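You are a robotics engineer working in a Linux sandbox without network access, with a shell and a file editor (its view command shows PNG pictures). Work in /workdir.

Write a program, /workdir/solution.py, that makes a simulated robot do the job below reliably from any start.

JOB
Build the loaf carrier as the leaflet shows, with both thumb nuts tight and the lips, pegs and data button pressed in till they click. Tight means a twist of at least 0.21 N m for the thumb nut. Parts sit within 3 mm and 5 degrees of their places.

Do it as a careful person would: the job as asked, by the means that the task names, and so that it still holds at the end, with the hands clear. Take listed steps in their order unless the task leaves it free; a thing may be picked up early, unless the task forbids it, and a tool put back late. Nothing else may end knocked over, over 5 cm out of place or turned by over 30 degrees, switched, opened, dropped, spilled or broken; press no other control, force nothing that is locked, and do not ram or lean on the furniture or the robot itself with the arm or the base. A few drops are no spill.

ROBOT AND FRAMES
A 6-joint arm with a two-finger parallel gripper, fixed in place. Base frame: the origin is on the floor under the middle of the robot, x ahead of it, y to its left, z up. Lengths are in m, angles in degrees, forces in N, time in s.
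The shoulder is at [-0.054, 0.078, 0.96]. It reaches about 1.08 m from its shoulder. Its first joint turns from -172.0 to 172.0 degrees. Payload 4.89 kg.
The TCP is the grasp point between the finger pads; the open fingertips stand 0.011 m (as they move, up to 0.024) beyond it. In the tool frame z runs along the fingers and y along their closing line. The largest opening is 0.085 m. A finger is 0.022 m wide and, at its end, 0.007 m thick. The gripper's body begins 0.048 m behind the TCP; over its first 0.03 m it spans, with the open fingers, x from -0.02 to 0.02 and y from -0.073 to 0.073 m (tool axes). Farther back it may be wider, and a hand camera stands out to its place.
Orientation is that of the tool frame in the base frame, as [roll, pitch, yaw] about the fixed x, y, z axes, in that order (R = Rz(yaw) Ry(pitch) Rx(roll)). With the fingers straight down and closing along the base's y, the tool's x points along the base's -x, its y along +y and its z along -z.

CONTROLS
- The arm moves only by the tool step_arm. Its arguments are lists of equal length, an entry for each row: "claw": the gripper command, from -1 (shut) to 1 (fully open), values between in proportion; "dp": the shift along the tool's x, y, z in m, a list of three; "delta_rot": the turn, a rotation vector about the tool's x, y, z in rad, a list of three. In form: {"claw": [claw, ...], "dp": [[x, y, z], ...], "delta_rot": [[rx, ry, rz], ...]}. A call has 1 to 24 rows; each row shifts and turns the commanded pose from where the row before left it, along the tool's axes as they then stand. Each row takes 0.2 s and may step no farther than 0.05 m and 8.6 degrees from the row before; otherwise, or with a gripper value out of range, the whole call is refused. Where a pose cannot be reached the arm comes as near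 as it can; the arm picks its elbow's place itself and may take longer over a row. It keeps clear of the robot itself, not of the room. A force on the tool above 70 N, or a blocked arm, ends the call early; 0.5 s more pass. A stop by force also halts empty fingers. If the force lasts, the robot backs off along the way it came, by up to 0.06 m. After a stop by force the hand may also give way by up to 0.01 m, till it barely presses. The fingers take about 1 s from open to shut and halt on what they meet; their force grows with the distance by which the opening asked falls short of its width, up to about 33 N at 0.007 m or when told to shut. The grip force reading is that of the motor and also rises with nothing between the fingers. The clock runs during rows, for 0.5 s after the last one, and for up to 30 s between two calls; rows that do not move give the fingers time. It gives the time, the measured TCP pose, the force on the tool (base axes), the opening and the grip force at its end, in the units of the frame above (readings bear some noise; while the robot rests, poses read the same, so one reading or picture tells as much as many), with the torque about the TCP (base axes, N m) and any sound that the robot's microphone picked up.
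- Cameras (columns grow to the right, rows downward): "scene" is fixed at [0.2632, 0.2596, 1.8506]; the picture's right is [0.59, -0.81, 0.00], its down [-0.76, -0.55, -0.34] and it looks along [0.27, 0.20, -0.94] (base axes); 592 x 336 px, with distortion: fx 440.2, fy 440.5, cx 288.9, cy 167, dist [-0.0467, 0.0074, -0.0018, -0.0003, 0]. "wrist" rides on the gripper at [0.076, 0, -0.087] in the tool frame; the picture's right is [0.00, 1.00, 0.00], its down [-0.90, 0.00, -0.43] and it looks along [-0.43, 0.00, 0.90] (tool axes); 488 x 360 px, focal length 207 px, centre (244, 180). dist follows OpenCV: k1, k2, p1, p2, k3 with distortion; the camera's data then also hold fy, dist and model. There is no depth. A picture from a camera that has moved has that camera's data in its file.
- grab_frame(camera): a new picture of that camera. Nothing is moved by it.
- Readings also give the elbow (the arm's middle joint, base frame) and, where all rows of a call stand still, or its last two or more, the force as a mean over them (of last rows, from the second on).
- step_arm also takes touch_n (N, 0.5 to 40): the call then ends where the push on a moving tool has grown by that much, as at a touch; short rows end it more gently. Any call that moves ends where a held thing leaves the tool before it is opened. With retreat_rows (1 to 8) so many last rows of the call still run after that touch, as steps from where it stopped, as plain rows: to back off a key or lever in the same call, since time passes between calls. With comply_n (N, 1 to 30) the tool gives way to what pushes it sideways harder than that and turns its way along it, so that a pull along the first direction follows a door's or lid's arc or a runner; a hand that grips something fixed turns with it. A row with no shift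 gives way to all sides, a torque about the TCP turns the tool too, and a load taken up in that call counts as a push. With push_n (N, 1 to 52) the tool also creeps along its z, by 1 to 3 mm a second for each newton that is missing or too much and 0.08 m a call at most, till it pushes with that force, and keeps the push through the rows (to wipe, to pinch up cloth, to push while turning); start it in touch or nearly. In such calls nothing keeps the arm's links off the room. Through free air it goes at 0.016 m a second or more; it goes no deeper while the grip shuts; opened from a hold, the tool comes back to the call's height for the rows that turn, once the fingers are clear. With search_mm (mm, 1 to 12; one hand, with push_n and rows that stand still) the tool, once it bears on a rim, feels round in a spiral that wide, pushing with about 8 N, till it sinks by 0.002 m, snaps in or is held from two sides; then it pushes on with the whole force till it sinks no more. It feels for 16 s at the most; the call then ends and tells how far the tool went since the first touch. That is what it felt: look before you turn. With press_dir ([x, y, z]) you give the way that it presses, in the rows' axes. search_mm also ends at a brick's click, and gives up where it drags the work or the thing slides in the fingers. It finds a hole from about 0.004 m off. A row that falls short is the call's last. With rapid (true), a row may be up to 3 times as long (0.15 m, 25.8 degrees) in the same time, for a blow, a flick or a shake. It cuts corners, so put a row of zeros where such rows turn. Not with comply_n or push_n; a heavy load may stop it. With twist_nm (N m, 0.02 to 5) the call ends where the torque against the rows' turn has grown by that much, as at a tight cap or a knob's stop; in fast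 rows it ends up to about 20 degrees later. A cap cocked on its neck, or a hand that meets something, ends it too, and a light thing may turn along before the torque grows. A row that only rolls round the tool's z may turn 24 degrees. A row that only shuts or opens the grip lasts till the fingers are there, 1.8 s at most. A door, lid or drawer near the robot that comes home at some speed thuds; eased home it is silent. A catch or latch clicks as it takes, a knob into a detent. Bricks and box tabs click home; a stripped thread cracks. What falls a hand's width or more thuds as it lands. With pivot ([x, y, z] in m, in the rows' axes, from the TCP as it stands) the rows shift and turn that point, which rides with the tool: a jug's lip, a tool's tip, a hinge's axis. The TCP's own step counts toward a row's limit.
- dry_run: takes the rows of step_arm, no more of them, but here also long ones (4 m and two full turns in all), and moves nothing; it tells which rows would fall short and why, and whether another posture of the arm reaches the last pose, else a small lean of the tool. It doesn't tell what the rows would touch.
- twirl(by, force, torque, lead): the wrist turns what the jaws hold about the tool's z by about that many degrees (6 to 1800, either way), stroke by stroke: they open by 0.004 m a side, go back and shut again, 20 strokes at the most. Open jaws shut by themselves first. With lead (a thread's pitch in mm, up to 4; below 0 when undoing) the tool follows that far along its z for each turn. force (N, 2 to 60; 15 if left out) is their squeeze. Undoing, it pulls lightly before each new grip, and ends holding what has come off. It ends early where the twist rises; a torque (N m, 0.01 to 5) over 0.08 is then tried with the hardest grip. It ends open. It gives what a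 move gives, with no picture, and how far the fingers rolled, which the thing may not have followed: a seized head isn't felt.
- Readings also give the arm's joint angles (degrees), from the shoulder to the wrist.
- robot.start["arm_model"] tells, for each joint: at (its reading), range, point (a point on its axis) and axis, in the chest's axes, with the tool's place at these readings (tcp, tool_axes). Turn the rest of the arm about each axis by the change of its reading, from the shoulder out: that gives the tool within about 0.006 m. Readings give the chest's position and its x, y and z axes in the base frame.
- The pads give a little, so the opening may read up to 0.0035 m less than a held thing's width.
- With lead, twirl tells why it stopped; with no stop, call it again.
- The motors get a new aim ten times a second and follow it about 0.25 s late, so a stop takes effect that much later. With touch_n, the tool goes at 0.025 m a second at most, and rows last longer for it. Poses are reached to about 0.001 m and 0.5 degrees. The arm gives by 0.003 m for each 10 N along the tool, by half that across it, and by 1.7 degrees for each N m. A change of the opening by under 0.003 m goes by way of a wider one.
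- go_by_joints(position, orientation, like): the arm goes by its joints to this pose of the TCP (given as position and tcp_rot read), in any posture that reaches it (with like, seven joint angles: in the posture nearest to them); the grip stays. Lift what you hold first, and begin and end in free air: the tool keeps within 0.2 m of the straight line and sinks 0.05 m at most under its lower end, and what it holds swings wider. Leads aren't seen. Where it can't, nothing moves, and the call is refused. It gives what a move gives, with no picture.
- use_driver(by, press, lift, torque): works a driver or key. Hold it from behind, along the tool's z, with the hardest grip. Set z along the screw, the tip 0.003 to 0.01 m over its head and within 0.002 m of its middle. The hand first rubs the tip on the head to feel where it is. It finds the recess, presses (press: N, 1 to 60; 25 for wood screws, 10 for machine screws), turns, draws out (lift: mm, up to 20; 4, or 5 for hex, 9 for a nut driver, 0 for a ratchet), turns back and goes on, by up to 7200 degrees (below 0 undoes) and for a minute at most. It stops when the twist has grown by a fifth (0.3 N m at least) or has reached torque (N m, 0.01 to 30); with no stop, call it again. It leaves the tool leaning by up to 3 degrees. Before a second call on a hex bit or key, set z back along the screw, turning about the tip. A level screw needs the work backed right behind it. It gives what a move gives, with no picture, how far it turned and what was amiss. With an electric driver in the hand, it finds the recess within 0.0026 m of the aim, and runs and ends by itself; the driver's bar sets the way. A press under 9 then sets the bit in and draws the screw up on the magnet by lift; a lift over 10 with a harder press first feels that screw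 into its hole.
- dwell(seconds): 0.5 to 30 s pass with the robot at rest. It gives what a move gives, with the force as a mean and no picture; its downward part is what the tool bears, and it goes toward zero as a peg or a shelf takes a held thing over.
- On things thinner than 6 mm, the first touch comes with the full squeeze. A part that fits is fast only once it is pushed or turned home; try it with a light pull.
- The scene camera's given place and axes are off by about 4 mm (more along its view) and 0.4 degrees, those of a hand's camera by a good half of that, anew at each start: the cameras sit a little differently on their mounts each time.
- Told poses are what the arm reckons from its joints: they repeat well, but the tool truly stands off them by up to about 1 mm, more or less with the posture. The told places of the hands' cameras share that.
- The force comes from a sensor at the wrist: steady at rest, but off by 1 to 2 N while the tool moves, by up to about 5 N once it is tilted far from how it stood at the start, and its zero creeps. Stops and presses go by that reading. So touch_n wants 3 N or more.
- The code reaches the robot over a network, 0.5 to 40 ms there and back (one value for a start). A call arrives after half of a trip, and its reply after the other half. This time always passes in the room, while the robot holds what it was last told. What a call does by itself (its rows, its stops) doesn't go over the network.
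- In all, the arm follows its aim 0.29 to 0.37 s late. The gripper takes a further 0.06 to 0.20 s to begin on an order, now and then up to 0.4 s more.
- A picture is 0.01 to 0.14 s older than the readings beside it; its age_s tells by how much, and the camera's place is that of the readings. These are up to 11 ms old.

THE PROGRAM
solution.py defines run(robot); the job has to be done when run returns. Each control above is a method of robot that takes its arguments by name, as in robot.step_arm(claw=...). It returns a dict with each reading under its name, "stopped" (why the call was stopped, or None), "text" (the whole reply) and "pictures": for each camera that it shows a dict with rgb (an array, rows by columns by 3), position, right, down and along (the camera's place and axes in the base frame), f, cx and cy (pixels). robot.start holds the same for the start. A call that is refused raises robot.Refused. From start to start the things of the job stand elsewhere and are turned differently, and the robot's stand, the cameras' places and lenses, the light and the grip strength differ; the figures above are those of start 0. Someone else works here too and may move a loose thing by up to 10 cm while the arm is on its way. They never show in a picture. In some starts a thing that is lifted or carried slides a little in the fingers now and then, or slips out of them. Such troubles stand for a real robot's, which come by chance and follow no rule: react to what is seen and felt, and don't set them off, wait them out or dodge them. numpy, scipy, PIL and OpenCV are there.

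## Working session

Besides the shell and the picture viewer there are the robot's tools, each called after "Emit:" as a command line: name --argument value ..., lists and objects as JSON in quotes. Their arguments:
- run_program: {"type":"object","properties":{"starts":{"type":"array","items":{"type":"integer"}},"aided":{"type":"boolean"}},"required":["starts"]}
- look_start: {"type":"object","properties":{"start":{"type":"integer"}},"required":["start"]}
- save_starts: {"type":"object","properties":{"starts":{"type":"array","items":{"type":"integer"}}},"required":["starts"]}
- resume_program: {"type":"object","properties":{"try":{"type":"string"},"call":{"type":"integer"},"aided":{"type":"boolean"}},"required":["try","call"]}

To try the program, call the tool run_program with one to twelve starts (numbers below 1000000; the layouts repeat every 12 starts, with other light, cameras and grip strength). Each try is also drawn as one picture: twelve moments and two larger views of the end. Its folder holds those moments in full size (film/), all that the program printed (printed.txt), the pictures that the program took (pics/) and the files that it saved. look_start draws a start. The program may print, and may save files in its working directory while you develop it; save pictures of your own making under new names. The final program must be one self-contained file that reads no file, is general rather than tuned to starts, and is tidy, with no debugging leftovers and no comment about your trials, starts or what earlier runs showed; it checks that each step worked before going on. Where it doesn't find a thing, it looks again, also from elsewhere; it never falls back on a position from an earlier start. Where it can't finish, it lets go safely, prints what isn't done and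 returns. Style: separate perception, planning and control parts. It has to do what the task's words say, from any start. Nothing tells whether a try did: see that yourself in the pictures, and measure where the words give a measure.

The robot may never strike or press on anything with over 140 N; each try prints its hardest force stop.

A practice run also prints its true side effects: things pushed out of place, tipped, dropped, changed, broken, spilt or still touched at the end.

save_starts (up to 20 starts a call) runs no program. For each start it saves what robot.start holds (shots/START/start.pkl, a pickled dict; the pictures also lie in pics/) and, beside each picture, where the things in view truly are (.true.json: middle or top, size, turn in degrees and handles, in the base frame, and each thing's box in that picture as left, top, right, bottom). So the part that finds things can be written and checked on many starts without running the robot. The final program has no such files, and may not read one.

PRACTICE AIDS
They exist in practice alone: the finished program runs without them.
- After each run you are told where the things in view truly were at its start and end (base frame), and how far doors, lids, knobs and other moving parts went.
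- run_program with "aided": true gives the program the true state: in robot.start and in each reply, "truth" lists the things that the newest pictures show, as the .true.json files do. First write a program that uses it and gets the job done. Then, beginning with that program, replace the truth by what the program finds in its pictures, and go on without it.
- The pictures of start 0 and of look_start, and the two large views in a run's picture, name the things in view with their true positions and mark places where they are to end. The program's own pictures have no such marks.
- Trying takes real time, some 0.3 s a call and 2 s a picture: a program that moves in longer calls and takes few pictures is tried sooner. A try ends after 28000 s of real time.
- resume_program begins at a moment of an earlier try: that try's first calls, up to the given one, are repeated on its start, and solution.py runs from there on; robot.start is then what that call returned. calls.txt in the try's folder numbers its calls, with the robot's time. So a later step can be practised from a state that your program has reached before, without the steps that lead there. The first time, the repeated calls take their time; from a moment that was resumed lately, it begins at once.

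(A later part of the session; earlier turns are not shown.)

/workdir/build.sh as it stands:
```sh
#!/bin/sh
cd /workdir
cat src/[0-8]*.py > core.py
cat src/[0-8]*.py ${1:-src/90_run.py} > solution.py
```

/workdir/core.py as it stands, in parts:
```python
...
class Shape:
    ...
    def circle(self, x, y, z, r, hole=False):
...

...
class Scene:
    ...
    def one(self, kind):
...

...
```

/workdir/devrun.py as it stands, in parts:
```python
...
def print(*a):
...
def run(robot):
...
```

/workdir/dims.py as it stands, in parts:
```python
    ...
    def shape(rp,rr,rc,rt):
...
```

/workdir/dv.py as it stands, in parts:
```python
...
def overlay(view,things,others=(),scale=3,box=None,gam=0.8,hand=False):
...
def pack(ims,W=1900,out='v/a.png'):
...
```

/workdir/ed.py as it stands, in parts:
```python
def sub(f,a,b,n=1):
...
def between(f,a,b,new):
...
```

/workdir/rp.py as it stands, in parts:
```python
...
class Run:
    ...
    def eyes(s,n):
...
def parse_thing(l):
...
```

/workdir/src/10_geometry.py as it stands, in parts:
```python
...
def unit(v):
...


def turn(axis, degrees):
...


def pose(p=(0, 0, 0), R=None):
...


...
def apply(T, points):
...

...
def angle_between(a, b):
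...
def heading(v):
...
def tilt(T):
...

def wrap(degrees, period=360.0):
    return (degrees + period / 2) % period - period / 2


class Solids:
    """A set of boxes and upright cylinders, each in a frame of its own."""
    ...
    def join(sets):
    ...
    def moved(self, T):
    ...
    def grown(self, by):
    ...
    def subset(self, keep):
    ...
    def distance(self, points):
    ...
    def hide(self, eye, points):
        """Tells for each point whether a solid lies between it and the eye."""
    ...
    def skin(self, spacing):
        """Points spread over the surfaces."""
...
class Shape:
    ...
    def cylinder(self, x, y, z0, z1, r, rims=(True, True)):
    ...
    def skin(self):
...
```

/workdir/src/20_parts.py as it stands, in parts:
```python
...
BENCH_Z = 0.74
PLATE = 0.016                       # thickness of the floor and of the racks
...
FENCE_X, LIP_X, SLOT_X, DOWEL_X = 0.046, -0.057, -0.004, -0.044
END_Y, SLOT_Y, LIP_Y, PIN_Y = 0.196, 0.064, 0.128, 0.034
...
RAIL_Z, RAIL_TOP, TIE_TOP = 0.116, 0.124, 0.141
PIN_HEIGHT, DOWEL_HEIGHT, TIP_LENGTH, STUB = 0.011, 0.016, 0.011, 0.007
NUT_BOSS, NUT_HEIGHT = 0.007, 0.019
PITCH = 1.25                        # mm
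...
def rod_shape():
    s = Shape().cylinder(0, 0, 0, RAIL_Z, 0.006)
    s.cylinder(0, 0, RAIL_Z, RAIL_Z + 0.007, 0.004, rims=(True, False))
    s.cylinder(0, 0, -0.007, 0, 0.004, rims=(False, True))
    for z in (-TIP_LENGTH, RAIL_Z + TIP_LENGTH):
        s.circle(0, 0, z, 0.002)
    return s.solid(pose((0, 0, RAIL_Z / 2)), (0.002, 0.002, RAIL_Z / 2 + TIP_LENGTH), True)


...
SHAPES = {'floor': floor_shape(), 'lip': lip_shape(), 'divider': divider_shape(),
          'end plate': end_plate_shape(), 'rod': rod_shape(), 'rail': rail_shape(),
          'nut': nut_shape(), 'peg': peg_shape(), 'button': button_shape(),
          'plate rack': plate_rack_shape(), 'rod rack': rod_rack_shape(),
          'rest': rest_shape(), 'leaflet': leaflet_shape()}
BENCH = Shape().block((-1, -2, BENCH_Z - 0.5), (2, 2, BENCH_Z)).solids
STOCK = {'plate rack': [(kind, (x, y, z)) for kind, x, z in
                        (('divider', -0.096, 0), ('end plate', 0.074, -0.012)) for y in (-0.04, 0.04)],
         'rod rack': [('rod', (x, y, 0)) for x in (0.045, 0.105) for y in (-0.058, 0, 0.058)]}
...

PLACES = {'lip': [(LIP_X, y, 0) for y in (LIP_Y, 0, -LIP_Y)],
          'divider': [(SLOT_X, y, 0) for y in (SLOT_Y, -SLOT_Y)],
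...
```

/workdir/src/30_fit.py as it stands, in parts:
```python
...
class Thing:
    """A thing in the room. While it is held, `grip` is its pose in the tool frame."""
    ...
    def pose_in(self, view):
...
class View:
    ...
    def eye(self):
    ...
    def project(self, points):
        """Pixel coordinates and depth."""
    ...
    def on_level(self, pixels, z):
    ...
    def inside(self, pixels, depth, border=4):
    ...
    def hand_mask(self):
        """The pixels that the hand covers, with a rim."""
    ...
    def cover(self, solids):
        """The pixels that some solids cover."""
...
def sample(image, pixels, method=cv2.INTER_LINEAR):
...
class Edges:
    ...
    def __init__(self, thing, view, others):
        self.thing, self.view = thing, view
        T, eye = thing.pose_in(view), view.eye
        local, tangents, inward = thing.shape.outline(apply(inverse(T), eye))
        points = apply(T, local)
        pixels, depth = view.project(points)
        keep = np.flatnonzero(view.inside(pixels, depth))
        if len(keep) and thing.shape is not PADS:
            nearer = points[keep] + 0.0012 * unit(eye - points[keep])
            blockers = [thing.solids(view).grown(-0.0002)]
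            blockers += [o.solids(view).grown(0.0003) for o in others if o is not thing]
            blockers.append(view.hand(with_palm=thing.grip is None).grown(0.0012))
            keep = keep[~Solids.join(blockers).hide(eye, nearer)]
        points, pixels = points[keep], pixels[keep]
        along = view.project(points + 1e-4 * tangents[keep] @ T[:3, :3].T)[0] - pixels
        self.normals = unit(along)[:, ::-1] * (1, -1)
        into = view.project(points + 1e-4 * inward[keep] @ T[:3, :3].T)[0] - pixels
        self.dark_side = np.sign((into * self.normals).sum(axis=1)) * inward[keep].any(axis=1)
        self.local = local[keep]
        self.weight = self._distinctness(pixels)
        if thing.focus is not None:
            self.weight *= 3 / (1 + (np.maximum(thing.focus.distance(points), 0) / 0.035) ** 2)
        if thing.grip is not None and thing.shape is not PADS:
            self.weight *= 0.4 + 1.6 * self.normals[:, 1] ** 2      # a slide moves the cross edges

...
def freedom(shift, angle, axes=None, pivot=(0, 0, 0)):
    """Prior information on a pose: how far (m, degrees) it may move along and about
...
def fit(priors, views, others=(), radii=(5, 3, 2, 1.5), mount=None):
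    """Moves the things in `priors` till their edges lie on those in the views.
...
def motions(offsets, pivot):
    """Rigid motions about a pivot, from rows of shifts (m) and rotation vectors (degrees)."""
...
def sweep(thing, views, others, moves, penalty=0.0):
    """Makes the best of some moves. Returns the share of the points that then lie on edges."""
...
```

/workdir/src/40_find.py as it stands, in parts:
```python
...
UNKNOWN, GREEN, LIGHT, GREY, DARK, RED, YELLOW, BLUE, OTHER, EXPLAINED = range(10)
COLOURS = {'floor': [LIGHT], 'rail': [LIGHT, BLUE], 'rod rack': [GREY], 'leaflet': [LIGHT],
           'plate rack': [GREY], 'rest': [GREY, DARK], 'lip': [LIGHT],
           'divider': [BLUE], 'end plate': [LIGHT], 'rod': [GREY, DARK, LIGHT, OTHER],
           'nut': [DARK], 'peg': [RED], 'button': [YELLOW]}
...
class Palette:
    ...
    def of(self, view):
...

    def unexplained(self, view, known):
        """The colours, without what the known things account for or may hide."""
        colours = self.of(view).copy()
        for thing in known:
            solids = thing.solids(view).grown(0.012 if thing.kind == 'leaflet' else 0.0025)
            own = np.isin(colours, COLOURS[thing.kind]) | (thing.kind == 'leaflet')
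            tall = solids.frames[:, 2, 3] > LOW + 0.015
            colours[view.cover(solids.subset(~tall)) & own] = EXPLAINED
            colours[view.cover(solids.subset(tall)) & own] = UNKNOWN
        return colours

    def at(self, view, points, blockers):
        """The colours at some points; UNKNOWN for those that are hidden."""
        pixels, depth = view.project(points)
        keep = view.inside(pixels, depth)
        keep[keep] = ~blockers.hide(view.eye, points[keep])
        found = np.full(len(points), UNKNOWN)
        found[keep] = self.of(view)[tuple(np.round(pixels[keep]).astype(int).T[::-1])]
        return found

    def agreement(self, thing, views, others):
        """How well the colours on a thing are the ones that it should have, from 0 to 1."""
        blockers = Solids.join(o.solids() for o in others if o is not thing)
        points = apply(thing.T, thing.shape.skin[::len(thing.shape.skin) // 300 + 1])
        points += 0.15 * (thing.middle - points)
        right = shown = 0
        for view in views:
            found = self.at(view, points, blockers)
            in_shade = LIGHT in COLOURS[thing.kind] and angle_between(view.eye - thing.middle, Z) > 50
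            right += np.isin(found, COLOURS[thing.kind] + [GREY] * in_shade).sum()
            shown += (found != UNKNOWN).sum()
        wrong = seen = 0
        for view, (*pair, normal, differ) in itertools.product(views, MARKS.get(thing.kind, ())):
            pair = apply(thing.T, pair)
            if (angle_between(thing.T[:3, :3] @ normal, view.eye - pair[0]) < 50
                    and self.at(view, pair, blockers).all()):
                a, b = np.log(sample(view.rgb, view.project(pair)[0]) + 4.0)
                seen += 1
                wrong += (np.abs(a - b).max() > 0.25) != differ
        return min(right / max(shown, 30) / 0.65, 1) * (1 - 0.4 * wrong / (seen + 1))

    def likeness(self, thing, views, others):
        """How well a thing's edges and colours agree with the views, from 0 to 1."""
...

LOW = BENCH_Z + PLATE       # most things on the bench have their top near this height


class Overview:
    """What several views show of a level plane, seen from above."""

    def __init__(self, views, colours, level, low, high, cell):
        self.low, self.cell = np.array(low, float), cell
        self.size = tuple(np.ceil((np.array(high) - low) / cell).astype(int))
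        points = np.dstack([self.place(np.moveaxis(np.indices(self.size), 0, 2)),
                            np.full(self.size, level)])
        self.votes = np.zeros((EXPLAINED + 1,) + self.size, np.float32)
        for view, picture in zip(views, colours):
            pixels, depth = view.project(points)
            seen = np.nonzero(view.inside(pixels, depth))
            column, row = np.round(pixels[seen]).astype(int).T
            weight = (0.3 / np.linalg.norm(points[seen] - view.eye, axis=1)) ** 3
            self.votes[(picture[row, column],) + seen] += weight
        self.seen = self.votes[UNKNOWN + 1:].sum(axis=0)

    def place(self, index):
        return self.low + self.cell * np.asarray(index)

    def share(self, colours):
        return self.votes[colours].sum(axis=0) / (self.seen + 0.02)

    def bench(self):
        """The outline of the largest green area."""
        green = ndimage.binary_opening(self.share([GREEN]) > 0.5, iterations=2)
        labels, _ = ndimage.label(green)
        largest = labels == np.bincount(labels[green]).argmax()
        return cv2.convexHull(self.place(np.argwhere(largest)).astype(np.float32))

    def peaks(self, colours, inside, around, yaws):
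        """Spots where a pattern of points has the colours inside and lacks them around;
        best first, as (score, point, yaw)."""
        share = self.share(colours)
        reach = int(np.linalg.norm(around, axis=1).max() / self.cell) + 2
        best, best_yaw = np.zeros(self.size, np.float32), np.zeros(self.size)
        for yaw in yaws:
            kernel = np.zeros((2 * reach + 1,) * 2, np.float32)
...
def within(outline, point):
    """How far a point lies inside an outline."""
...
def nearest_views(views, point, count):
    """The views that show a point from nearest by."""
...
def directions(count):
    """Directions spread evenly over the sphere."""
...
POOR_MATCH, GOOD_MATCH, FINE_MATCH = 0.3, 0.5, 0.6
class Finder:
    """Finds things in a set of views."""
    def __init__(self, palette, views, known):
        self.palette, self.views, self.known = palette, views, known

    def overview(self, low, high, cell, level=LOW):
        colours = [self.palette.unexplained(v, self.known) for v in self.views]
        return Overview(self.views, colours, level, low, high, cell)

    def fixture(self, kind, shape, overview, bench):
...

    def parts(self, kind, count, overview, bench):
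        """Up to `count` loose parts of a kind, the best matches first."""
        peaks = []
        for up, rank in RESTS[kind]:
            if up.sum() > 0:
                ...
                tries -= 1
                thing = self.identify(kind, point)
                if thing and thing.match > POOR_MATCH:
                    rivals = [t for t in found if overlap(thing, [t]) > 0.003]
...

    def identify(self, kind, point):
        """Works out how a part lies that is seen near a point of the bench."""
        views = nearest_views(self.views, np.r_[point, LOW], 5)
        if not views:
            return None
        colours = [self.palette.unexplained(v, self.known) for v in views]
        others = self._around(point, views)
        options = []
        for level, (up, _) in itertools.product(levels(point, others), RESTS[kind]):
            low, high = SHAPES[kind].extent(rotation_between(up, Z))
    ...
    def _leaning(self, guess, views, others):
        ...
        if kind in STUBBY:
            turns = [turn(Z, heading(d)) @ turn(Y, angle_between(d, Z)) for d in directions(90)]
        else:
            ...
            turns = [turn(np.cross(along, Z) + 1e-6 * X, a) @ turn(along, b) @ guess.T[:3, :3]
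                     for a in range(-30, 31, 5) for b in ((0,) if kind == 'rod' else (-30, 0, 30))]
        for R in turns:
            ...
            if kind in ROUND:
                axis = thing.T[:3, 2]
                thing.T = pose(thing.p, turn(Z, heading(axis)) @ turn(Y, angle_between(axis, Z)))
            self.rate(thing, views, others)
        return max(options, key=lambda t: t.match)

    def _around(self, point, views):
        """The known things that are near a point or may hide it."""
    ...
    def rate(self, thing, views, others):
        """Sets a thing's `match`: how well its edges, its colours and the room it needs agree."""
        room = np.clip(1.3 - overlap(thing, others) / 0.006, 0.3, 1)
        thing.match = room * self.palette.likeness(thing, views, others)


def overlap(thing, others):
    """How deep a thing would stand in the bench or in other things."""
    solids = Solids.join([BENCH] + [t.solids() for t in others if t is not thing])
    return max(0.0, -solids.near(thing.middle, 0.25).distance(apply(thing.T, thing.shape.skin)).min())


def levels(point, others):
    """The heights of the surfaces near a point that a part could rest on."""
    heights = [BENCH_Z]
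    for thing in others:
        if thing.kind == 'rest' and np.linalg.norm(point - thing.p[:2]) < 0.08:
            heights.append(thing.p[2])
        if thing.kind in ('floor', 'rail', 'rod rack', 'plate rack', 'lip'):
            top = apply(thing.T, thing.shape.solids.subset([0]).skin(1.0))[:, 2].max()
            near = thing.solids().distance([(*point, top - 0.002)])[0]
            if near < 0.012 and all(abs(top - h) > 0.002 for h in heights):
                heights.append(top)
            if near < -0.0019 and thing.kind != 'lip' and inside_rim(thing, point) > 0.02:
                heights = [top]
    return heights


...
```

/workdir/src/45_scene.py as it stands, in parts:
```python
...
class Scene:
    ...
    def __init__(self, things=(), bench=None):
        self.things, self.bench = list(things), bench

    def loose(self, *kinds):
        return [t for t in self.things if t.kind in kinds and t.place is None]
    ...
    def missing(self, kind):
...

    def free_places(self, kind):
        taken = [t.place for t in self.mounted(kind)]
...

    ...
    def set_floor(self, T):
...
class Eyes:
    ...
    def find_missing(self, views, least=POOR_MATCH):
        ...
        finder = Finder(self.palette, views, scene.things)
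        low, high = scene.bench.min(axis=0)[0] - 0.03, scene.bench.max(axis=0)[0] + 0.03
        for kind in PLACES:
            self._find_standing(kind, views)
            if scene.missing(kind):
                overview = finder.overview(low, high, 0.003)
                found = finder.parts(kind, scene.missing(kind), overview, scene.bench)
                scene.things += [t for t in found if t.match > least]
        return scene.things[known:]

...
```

```bash
cd /workdir && cp -r src src_bak3 && cat ed.py && cat > e1.py <<'E'
from ed import *
sub('src/20_parts.py',"""PLACES = {'lip'""","""

def slots_of(half_lengths):
    \"\"\"Thin solids over the slots in a plate, from {(x, y): half length}.\"\"\"
    return Solids([pose((*p, 0)) for p in half_lengths],
                  [(half + 0.003, 0.011, 0.001) for half in half_lengths.values()],
                  [False] * len(half_lengths))


# The regions of things that show more than their shapes tell: print, stripes and dark slots.
PATTERNS = {'leaflet': SHAPES['leaflet'].solids.grown(0.012),
            'rest': SHAPES['rest'].solids.grown(0.002), 'rail': SHAPES['rail'].solids,
            'floor': slots_of({(SLOT_X, y): 0.025 for y in (SLOT_Y, -SLOT_Y)}),
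            'plate rack': slots_of({p[:2]: 0.025 if kind == 'divider' else 0.066
                                    for kind, p in STOCK['plate rack']})}

PLACES = {'lip'""")
between('src/40_find.py','    def unexplained(self, view, known):','    def at(self, view','')
sub('src/40_find.py',"""        points = apply(thing.T, thing.shape.skin[::len(thing.shape.skin) // 300 + 1])
        points += 0.15 * (thing.middle - points)
        right = shown = 0
        for view in views:
            found = self.at(view, points, blockers)
            in_shade = LIGHT in COLOURS[thing.kind] and angle_between(view.eye - thing.middle, Z) > 50
            right += np.isin(found, COLOURS[thing.kind] + [GREY] * in_shade).sum()
""","""        skin = apply(thing.T, thing.shape.skin[::len(thing.shape.skin) // 400 + 1])
        own, colours = thing.solids(), COLOURS[thing.kind]
        in_shade = (own.distance(skin + 0.002 * Z) < 0.001) & (LIGHT in colours)
        right = shown = 0
        for view in views:
            facing_eye = ~own.grown(-0.0005).hide(view.eye, skin)
            found = self.at(view, (skin + 0.15 * (thing.middle - skin))[facing_eye], blockers)
            right += (np.isin(found, colours) | (in_shade[facing_eye] & (found == GREY))).sum()
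""")
sub('src/40_find.py',"right / max(shown, 30) / 0.65","right / max(shown, 15) / 0.7")
sub('src/40_find.py','''LOW = BENCH_Z + PLATE       # most things on the bench have their top near this height
''','''LOW = BENCH_Z + PLATE       # most things on the bench have their top near this height


class Leftovers:
    """What a view shows that the known things do not account for: straight edges and colours."""

    def __init__(self, palette, view, known):
        self.view, colours = view, palette.of(view)
        solids = Solids.join(t.solids(view) for t in known)
        patterns = Solids.join(PATTERNS[t.kind].moved(t.pose_in(view)) for t in known
                               if t.kind in PATTERNS)
        shiny = view.cover(Solids.join([patterns, solids.subset(solids.rounds).grown(0.001)]))
        self.lines = self._stray_lines(known, shiny | view.hand_mask())
        self.colours = colours.copy()
        self.colours[view.cover(patterns) & np.isin(colours, (GREY, DARK))] = EXPLAINED
        stray = self.distance_to_lines < 0.004 * view.f / max(view.eye[2] - LOW, 0.05)
        for thing in known:
            solids = thing.solids(view).grown(0.012 if thing.kind == 'leaflet' else 0.0025)
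            own = (np.isin(colours, COLOURS[thing.kind]) & ~stray) | (thing.kind == 'leaflet')
            tall = solids.frames[:, 2, 3] > LOW + 0.015
            self.colours[view.cover(solids.subset(~tall)) & own] = EXPLAINED
            self.colours[view.cover(solids.subset(tall)) & own] = UNKNOWN

    def _stray_lines(self, known, masked):
        """Line segments as pairs of pixels, without the masked ones and the known things' edges."""
        view = self.view
        lines = cv2.createLineSegmentDetector().detect(np.ascontiguousarray(view.rgb[:, :, 0]))[0]
        lines = np.reshape([] if lines is None else lines, (-1, 2, 2))
        lines = lines[np.linalg.norm(lines[:, 1] - lines[:, 0], axis=1) > 14]
        along = lines[:, 1:] - lines[:, :1]
        points = lines[:, :1] + np.linspace(0.1, 0.9, 7)[:, None] * along
        taken = sample(masked.astype(np.uint8), points, cv2.INTER_NEAREST) > 0
        for edges in filter(len, (Edges(thing, view, ()) for thing in known)):
            far, near = cKDTree(edges.pixels).query(points, k=[1, 2, 3], distance_upper_bound=8)
            near = np.minimum(near, len(edges) - 1)
            normals, offsets = edges.normals[near], points[:, :, None] - edges.pixels[near]
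            parallel = np.abs((normals * unit(along)[:, :, None]).sum(axis=-1)) < 0.15
            taken |= ((far < 8) & parallel & (np.abs((normals * offsets).sum(axis=-1)) < 2)).any(axis=-1)
        return lines[taken.mean(axis=1) < 0.6]

    @cached_property
    def distance_to_lines(self):
        blank = np.ones(self.view.rgb.shape[:2], np.uint8)
        cv2.polylines(blank, np.round(self.lines).astype(np.int32), False, 0)
        return cv2.distanceTransform(blank, cv2.DIST_L2, 3)

    def support(self, ends):
        """How much of the outlines of some rods, given by two points on each, is on stray lines."""
        view = self.view
        across = ROD_RADIUS * unit(np.cross(ends[:, 1] - ends[:, 0], ends[:, 0] - view.eye))
        points = ends[:, :1] + np.linspace(0, 1, 5)[:, None] * (ends[:, 1:] - ends[:, :1])
        pixels, depth = view.project(np.hstack([points + across[:, None], points - across[:, None]]))
        near = np.exp(-(sample(self.distance_to_lines, pixels) / 1.8) ** 2)
        return (near * view.inside(pixels, depth)).mean(axis=1)

    def rods_along(self, line):
        """The pieces of rod, at all heights and slopes, of which a line could be an edge."""
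        heights = np.arange(BENCH_Z + ROD_RADIUS, BENCH_Z + 0.14, 0.003)
        a, b = (self.view.on_level(pixel, heights) for pixel in line)
        ends = np.stack(np.broadcast_arrays(a[:, None], b[None]), 2).reshape(-1, 2, 3)
        length = np.linalg.norm(ends[:, 1] - ends[:, 0], axis=1)
        ends = ends[(length > 0.025) & (length < RAIL_Z + 0.01)]
        across = ROD_RADIUS * unit(np.cross(ends[:, 1] - ends[:, 0], ends[:, 0] - self.view.eye))
        return np.vstack([ends + across[:, None], ends - across[:, None]])
''')
sub('src/30_fit.py',"        self.local = local[keep]\n","        self.local, self.pixels = local[keep], pixels\n")
sub('src/20_parts.py',"NUT_BOSS, NUT_HEIGHT = 0.007, 0.019","NUT_BOSS, NUT_HEIGHT, ROD_RADIUS = 0.007, 0.019, 0.006")
sub('src/20_parts.py',"cylinder(0, 0, 0, RAIL_Z, 0.006)","cylinder(0, 0, 0, RAIL_Z, ROD_RADIUS)")
sub('src/40_find.py','''        self.palette, self.views, self.known = palette, views, known

    def overview(self, low, high, cell, level=LOW):
        colours = [self.palette.unexplained(v, self.known) for v in self.views]
        return Overview(self.views, colours, level, low, high, cell)
''','''        self.palette, self.views, self.known, self._left = palette, views, known, {}

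    def left(self, view):
        key = (id(view), len(self.known))
        if key not in self._left:
            self._left[key] = Leftovers(self.palette, view, self.known)
        return self._left[key]

    def overview(self, low, high, cell):
        return Overview(self.views, [self.left(v).colours for v in self.views], LOW, low, high, cell)
''')
sub('src/40_find.py','''    def parts(self, kind, count, overview, bench):
        """Up to `count` loose parts of a kind, the best matches first."""
        peaks = []
''','''    def parts(self, kind, count, bench):
        """Loose parts of a kind, the best matches first; it looks no further than for `count`."""
        if kind == 'rod':
            return self.rods(lambda point: within(bench, point) > 0)
        overview = self.overview(bench.min(axis=0)[0] - 0.03, bench.max(axis=0)[0] + 0.03, 0.003)
        peaks = []
''')
between('src/40_find.py',"                thing = self.identify(kind, point)\n","    def identify(",'''                found = distinct(found + [self.identify(kind, point)])
        return found

    def rods(self, wanted):
        """Rods that lie or lean at wanted points. They show by their straight edges alone."""
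        pieces = []
        for view in self.views:
            for line in self.left(view).lines:
                point = view.on_level(line.mean(axis=0), LOW)
                ends = self.left(view).rods_along(line) if wanted(point) else ()
                if len(ends):
                    views = {view, *nearest_views(self.views, point, 5)}
                    support = sum(self.left(v).support(ends) for v in views) / max(len(views), 3)
                    pieces.append((support.max(), ends[support.argmax()]))
        found = []
        for support, (a, b) in sorted(pieces, key=lambda piece: -piece[0]):
            is_new = all(t.solids().distance([a, b]).max() > 0.003 for t in found)
            if support > 0.25 and is_new and len(found) < 8:
                found.append(self._rod_through(a, b))
        return distinct(found)

    def _rod_through(self, a, b):
        axis, middle = unit(b - a), (a + b) / 2
        rod = Thing('rod', pose(middle - axis * RAIL_Z / 2, pointing(axis)))
        views = nearest_views(self.views, middle, 5)
        others = self._around(middle[:2], views)
        for reach in (0.05, 0.016):
            slides = np.arange(-reach, reach, 0.001)[:, None] * np.r_[axis, 0, 0, 0]
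            sweep(rod, views, others, motions(slides, middle))
            fit({rod: freedom(0.003, 4, pivot=rod.shape.middle)}, views, others, (2, 1.5, 1.2))
            axis = rod.T[:3, 2]
            rod.T = pose(rod.p, pointing(axis))
        self.rate(rod, views, others)
        return rod

''')
sub('src/40_find.py','''        views = nearest_views(self.views, np.r_[point, LOW], 5)
        if not views:
            return None
        colours = [self.palette.unexplained(v, self.known) for v in views]
''','''        views = nearest_views(self.views, np.r_[point, LOW], 5)
        if not views:
            return None
        if kind == 'rod':
            return next(iter(self.rods(lambda p: np.linalg.norm(p[:2] - point) < 0.08)), None)
        colours = [self.left(v).colours for v in views]
''')
sub('src/40_find.py',"turns = [turn(Z, heading(d)) @ turn(Y, angle_between(d, Z)) for d in directions(90)]","turns = [pointing(d) for d in directions(90)]")
sub('src/40_find.py',"for b in ((0,) if kind == 'rod' else (-30, 0, 30))]","for b in range(-30, 31, 15)]")
sub('src/40_find.py','''                axis = thing.T[:3, 2]
                thing.T = pose(thing.p, turn(Z, heading(axis)) @ turn(Y, angle_between(axis, Z)))
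''','''                thing.T = pose(thing.p, pointing(thing.T[:3, 2]))
''')
sub('src/10_geometry.py','''def wrap(''','''def pointing(axis):
    """The orientation with z along an axis and y level."""
    return turn(Z, heading(axis)) @ turn(Y, angle_between(axis, Z))


def wrap(''')
between('src/40_find.py','''        """Sets a thing's `match`''',"def levels(",'''        """Sets a thing's `match`: how well its edges, its colours and the room it needs agree."""
        depth = -room_round(thing, others)
        plausible = np.clip(1.3 - max(depth, -depth - 0.002) / 0.006, 0.3, 1)
        thing.match = plausible * self.palette.likeness(thing, views, others)


def room_round(thing, others):
    """How far a thing is from the bench and from other things; negative if it is in them."""
    solids = Solids.join([BENCH] + [t.solids() for t in others if t is not thing])
    return solids.near(thing.middle, 0.25).distance(apply(thing.T, thing.shape.skin)).min()


def overlap(thing, others):
    return max(0.0, -room_round(thing, others))


def distinct(candidates):
    """The candidates that match well enough, the best first, without those that clash with better ones."""
    kept = []
    for thing in sorted(filter(None, candidates), key=lambda t: -t.match):
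        if thing.match > POOR_MATCH and overlap(thing, kept) < 0.003:
            kept.append(thing)
    return kept


''')
sub('src/45_scene.py','''        low, high = scene.bench.min(axis=0)[0] - 0.03, scene.bench.max(axis=0)[0] + 0.03
''','')
sub('src/45_scene.py','''                overview = finder.overview(low, high, 0.003)
                found = finder.parts(kind, scene.missing(kind), overview, scene.bench)
                scene.things += [t for t in found if t.match > least]
''','''                found = finder.parts(kind, scene.missing(kind), scene.bench)
                found = [t for t in found if t.match > least and not scene.is_phantom(t)]
                scene.things += found[:scene.missing(kind)]
''')
sub('src/45_scene.py','''        self.things, self.bench = list(things), bench
''','''        self.things, self.bench = list(things), bench
        self.phantoms = []          # parts that were believed in, but were not there
''')
sub('src/45_scene.py','''    def free_places(self''','''    def is_phantom(self, thing):
        return thing.match < FINE_MATCH + 0.05 and any(
            t.kind == thing.kind and t.solids().distance([thing.middle])[0] < 0.004 for t in self.phantoms)

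    def free_places(self''')
E
python3 e1.py && ./build.sh devrun.py && cat > t33.py <<'E'
# replay of reviews after drops: t33.py run[:call] ...
from rp import *
import time
def reviews(R):
    for i,l in enumerate(R.L):
        if l.startswith('== DROPPED') or 'held thing left' in l:
            kind=next(parse_thing(x).kind for x in R.L[i::-1] if 'CARRY' in x)
            j=next(k for k in range(i,len(R.L)) if R.L[k].startswith(' found') or 'CARRY' in R.L[k])
            ns=[n for n,(li,f,w) in R.pics.items() if i<li<j]
            if ns and R.L[j].startswith(' found'): yield kind,ns,i,j
def setup(R,kind,ns,i,j):
    e=R.eyes(ns[0]); sc=e.scene
    c=parse_thing(next(x for x in R.L[i::-1] if 'CARRY' in x))
    sc.things.remove(min(sc.loose(kind),key=lambda t:np.linalg.norm(t.p-c.p)))
    sc.things[:]=[t for t in sc.things if not(t.kind=='rod' and tilt(t.T)>80)]
    for x in R.L[i:j]:
        if x.startswith(' floor'): sc.set_floor(parse_thing(x[7:]).T)
    return e,[R.view(n) for n in ns]
if __name__=='__main__':
    ims=[]
    for spec in sys.argv[2:]:
        R=Run(spec)
        for kind,ns,i,j in reviews(R):
            if sys.argv[1] not in('all',kind): continue
            e,V=setup(R,kind,ns,i,j); t0=time.time()
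            f=Finder(e.palette,V,e.scene.things); out=f.parts(kind,e.scene.missing(kind),e.scene.bench)
            print(spec,ns[0],kind,'%.1fs'%(time.time()-t0),' | '.join('%s t%.0f m%.2f'%((t.middle*1000).round(),tilt(t.T),t.match) for t in out),'   WAS',R.L[j][7:75])
            v=nearest_views(V,out[0].middle,1)[0] if out else V[-3]
            im=overlay(v,out,e.scene.things,scale=1)
            for a,b in f.left(v).lines: cv2.line(im,tuple(a.astype(int)),tuple(b.astype(int)),(0,0,255),1)
            ims.append(im)
    pack(ims,W=1970)
E
python3 t33.py rod 022_start12 022_start15 022_start19 022_start23
```

```text
def sub(f,a,b,n=1):
    f='src/'+f if f[0].isdigit() else f
    s=open(f).read(); assert s.count(a)>=1,(f,a); open(f,'w').write(s.replace(a,b) if n==0 else s.replace(a,b,n))
def between(f,a,b,new):
    f='src/'+f; s=open(f).read(); i=s.index(a); j=s.index(b,i); open(f,'w').write(s[:i]+new+s[j:])Traceback (most recent call last):
  File "/workdir/e1.py", line 19, in <module>
    between('src/40_find.py','    def unexplained(self, view, known):','    def at(self, view','')
    ~~~~~~~^^^^^^^^^^^^^^^^^^^^^^^^^^^^^^^^^^^^^^^^^^^^^^^^^^^^^^^^^^^^^^^^^^^^^^^^^^^^^^^^^^^^^^^
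  File "/workdir/ed.py", line 5, in between
    f='src/'+f; s=open(f).read(); i=s.index(a); j=s.index(b,i); open(f,'w').write(s[:i]+new+s[j:])
                  ~~~~^^^
FileNotFoundError: [Errno 2] No such file or directory: 'src/src/40_find.py'
python3.13: can't open file '/workdir/t33.py': [Errno 2] No such file or directory
```

View /workdir/v/a.png

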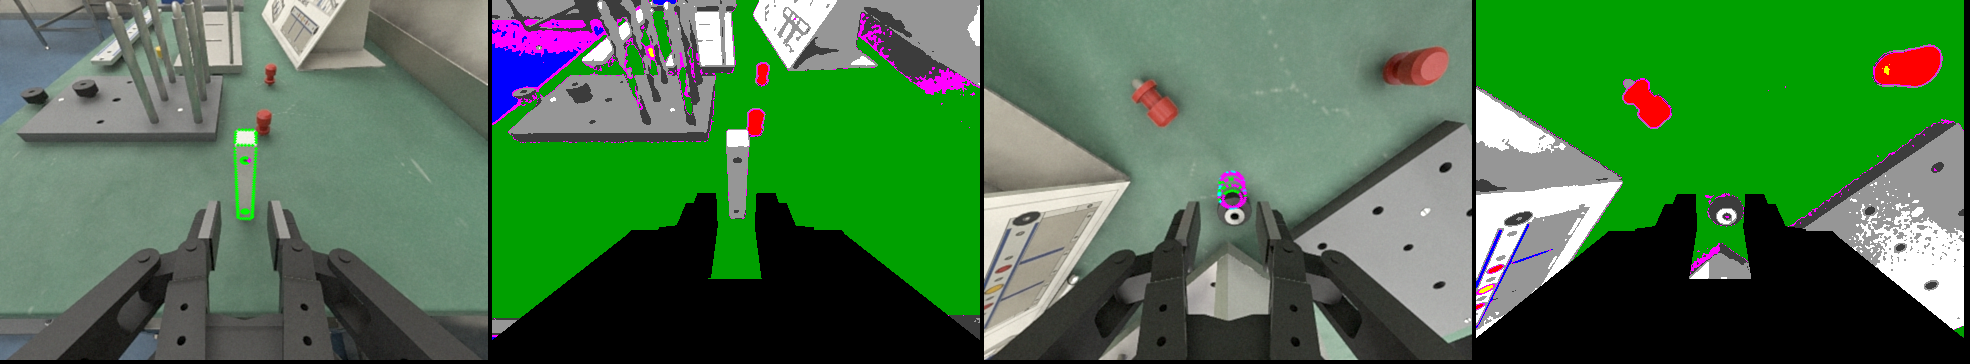

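```bash
cd /workdir && sed -i "s|    f='src/'+f; s=open(f).read(); i=|    f='src/'+f if f[0].isdigit() else f; s=open(f).read(); i=|" ed.py && cp src_bak3/*.py src/ && python3 e1.py && ./build.sh devrun.py; cat > t33.py <<'E'
# replay of reviews after drops: t33.py kind run ...
from rp import *
import time
def reviews(R):
    for i,l in enumerate(R.L):
        if l.startswith('== DROPPED') or 'held thing left' in l:
            kind=next(parse_thing(x).kind for x in R.L[i::-1] if 'CARRY' in x)
            j=next((k for k in range(i,len(R.L)) if R.L[k].startswith(' found') or 'CARRY' in R.L[k]),None)
            if j is None: continue
            ns=[n for n,(li,f,w) in R.pics.items() if i<li<j]
            if ns and R.L[j].startswith(' found'): yield kind,ns,i,j
def setup(R,kind,ns,i,j):
    e=R.eyes(ns[0]); sc=e.scene
    c=parse_thing(next(x for x in R.L[i::-1] if 'CARRY' in x))
    if sc.loose(kind): sc.things.remove(min(sc.loose(kind),key=lambda t:np.linalg.norm(t.p-c.p)))
    if R.name<'023': sc.things[:]=[t for t in sc.things if not(t.kind=='rod' and tilt(t.T)>80)]
    for x in R.L[i:j]:
        if x.startswith(' floor'): sc.set_floor(parse_thing(x[7:]).T)
    return e,[R.view(n) for n in ns]
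if __name__=='__main__':
    ims=[]
    for spec in sys.argv[2:]:
        R=Run(spec)
        for kind,ns,i,j in reviews(R):
            if sys.argv[1] not in('all',kind) and not(sys.argv[1]=='other' and kind!='rod'): continue
            e,V=setup(R,kind,ns,i,j); t0=time.time()
            f=Finder(e.palette,V,e.scene.things); out=f.parts(kind,max(e.scene.missing(kind),1),e.scene.bench)
            print(spec[-2:],ns[0],kind,'%.1fs'%(time.time()-t0),' | '.join('%s t%.0f m%.2f'%((t.middle*1000).round(),tilt(t.T),t.match) for t in out),'   WAS',re.sub(r' +',' ',R.L[j][7:90]))
            v=nearest_views(V,out[0].middle,1)[0] if out else V[-3]
            im=overlay(v,out,e.scene.things,scale=1)
            for a,b in f.left(v).lines: cv2.line(im,tuple(a.astype(int)),tuple(b.astype(int)),(0,0,255),1)
            ims.append(im)
    pack(ims,W=1970)
E
python3 t33.py rod 022_start12 022_start15 022_start19 022_start23
```

```text
12 503 rod 2.5s [ 613. 1007.  760.] t75 m0.74 | [691. 521. 762.] t88 m0.58    WAS rod [719.4 802.9 761.8] [ -0.1 -90. 0. ] m0.62 (1.9s)
12 525 rod 2.5s [684. 520. 759.] t90 m0.35    WAS rod [719.3 723.3 761.5] [ -0.2 -90. 0. ] m0.49 (3.3s)
15 310 rod 1.5s     WAS rod [771.7 752.2 761.6] [ -0.2 -90. 0. ] m0.82
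15 332 rod 0.4s [426. -19. 751.] t90 m0.38 | [ 702. -251.  745.] t89 m0.35    WAS rod [ 960.4 -249.9 745.7] [ 0.3 -90. 0. ] m0.60
19 377 rod 1.6s [745. 307. 750.] t91 m0.49    WAS rod [718.8 751.8 761.8] [ -0. -90. 0.] m0.79 (1.6s)
19 399 rod 1.8s [745. 307. 751.] t90 m0.42 | [946.  77. 756.] t96 m0.41    WAS rod [752.3 249.6 745.4] [-83.6 -90. 0. ] m0.59 (2.7s)
19 503 rod 0.7s [ 734. -108.  757.] t98 m0.59    WAS rod [955.1 29. 745.5] [-85.1 -90. 0. ] m0.54
23 354 rod 1.6s     WAS rod [689.8 722.4 761.8] [ 0. -90. 0.] m0.56
23 376 rod 1.7s     WAS rod [667. 681.8 761.7] [ 0.1 -90. 0. ] m0.52
```

View /workdir/v/a.png

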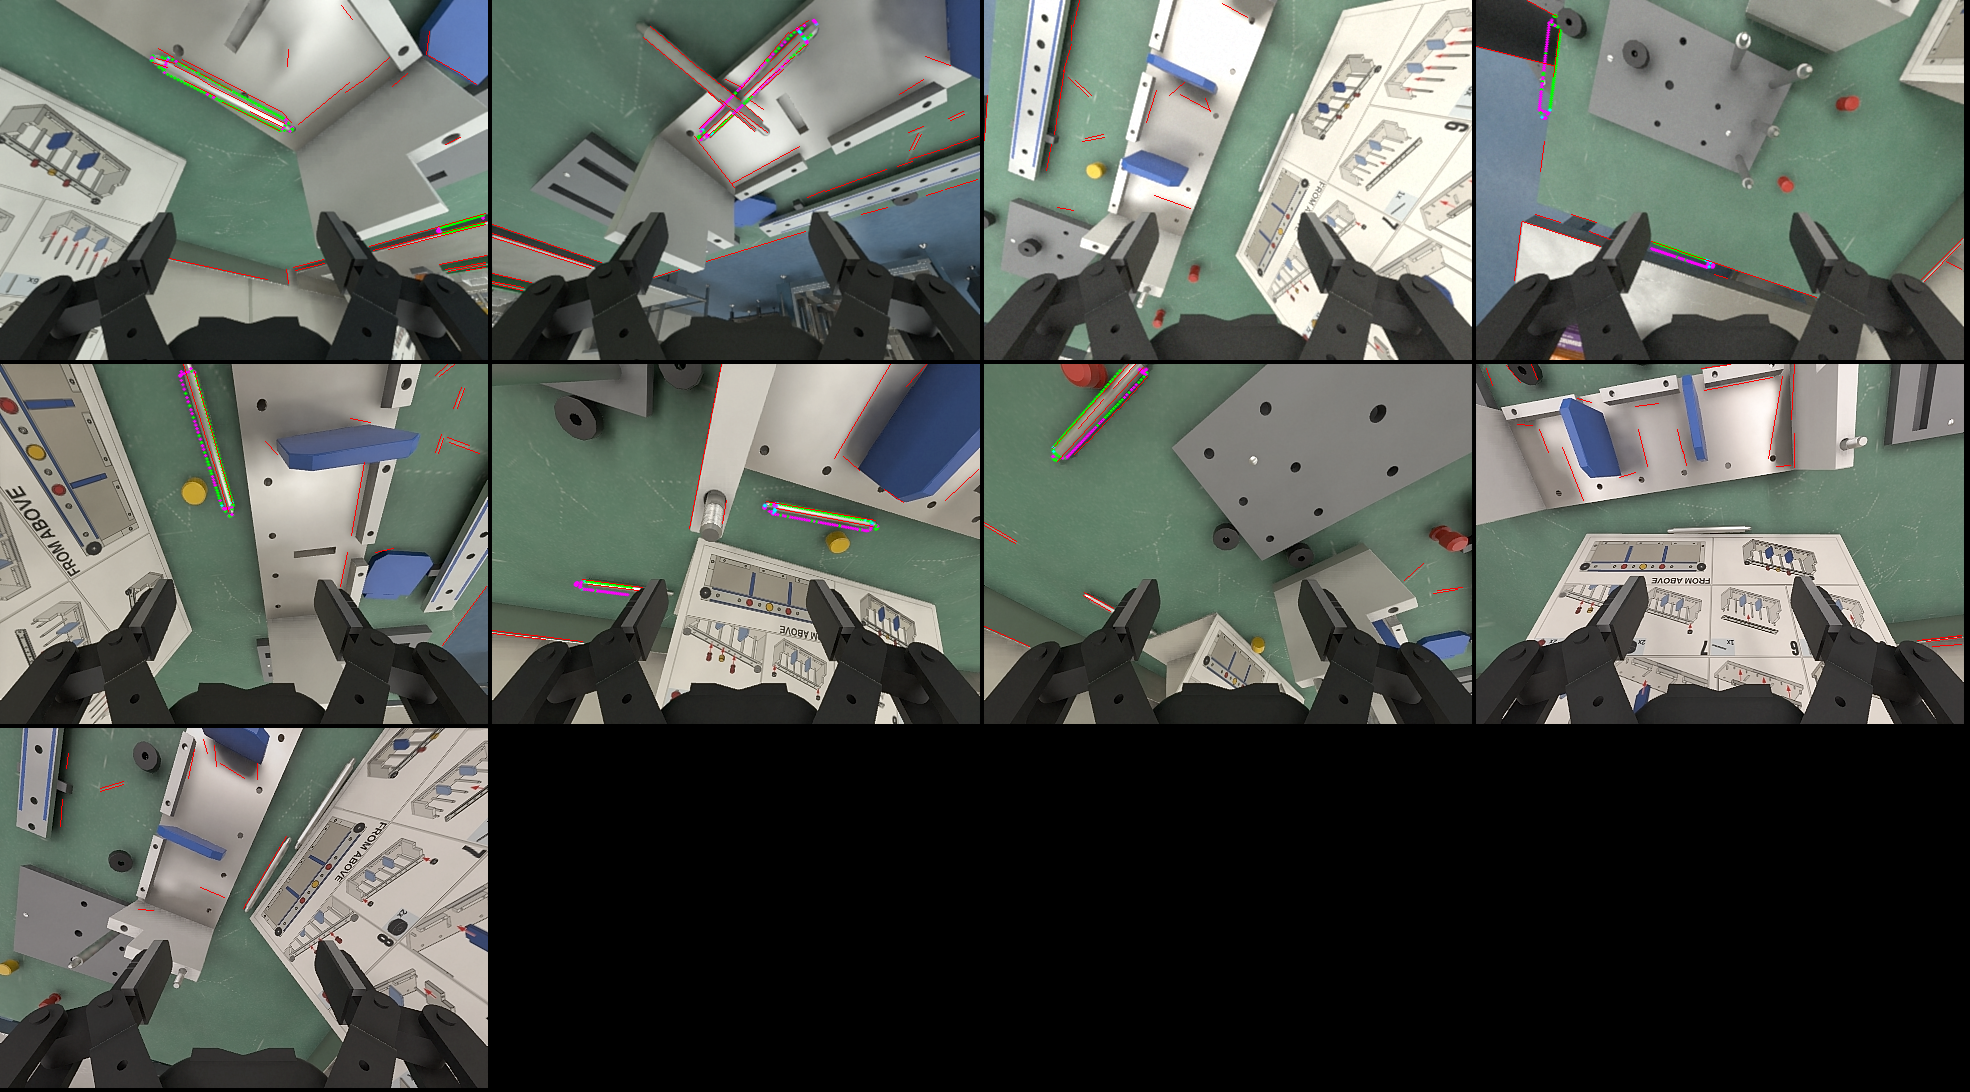

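```bash
cd /workdir && cat > t34.py <<'E'
from t33 import *
ims=[]
for name,n0,p,yaw in (('022_start19',377,(745,307),96.4),('022_start19',503,(736,-111),None),('022_start15',310,(865,377),90),('022_start23',376,(744,297),75)):
    R=Run(name)
    for kind,ns,i,j in reviews(R):
        if ns[0]==n0: break
    e,V=setup(R,kind,ns,i,j); P=np.r_[np.array(p)/1000,0.746]
    for v in nearest_views(V,P,3):
        c=v.project(P)[0].astype(int); x0,y0=np.clip(c-40,0,v.size-80)
        im=overlay(v,[e.scene.one('leaflet')],(),scale=4,box=(x0,y0,x0+80,y0+80)); q=((v.project(P)[0]+0.5-(x0,y0))*4).astype(int)
        cv2.circle(im,tuple(q),int(4*0.006*v.f/v.project(P)[1]),(0,255,255),1); ims.append(im)
R=Run('022_start15'); e=R.eyes(132); l=e.scene.one('leaflet')
for n in (132,765,767):
    v=R.view(n); im=overlay(v,[l],(),scale=1); m=v.cover(l.solids()).astype(np.uint8); cv2.drawContours(im,cv2.findContours(m,cv2.RETR_LIST,cv2.CHAIN_APPROX_SIMPLE)[0],-1,(0,0,255),1); ims.append(im)
pack(ims,W=1970)
E
python3 t34.py && echo ok
```

```text
Traceback (most recent call last):
  File "/workdir/t34.py", line 14, in <module>
    v=R.view(n); im=overlay(v,[l],(),scale=1); m=v.cover(l.solids()).astype(np.uint8); cv2.drawContours(im,cv2.findContours(m,cv2.RETR_LIST,cv2.CHAIN_APPROX_SIMPLE)[0],-1,(0,0,255),1); ims.append(im)
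  File "/workdir/rp.py", line 17, in view
    i,f,w=s.pics[n]; v=View(load_cam(f),None,w,s.mount); v.tool=v.told@inverse(s.first['seat']); return v
          ~~~~~~^^^
KeyError: 132
```

View /workdir/v/a.png

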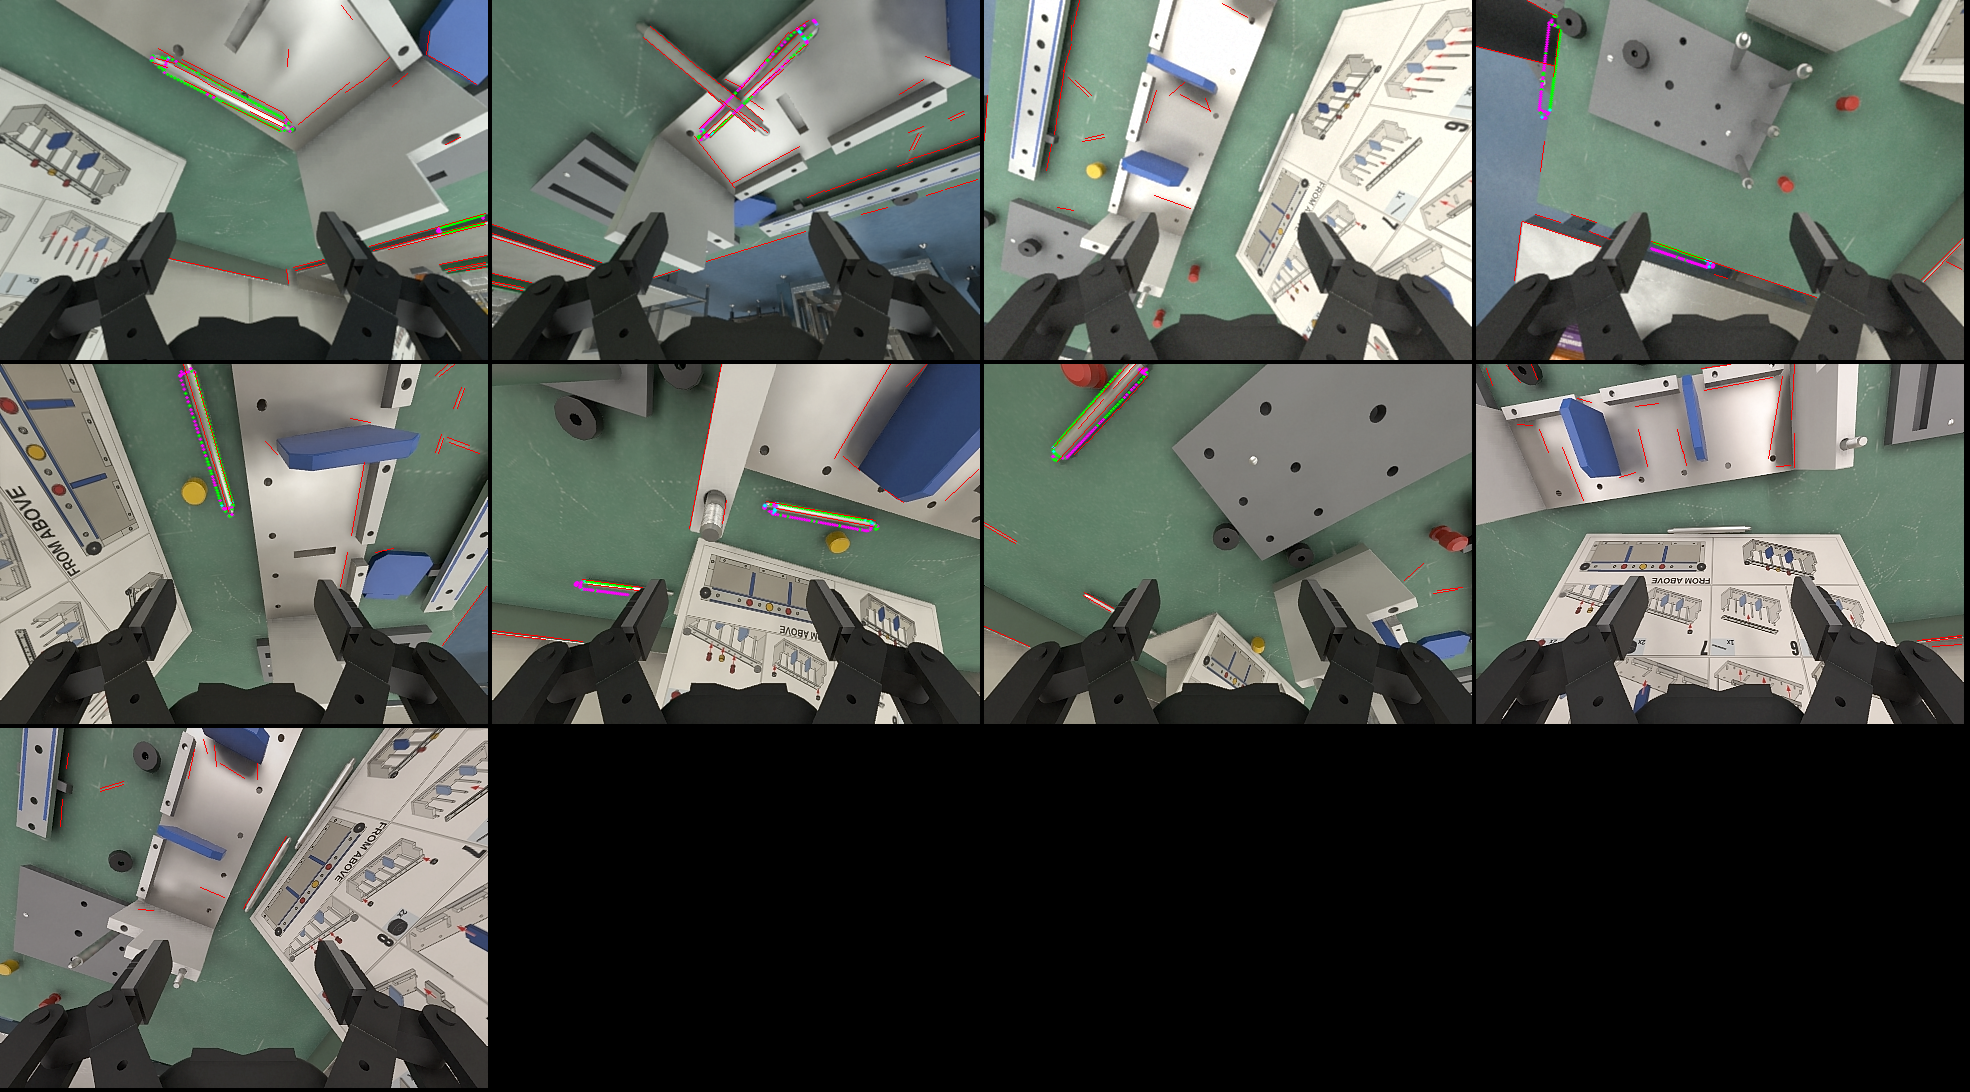

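```bash
cd /workdir && sed -i 's/for n in (132,765,767)/for n in (133,765,767)/' t34.py && rm -f v/a.png && python3 t34.py && echo ok; sed -i 's|^def pack(ims,W=1900,out=.v/a.png.):|import os\nif os.path.exists("v/a.png") and not os.environ.get("KEEP"): os.rename("v/a.png","v/old.png")\n&|' dv.py
```

```text
ok
```

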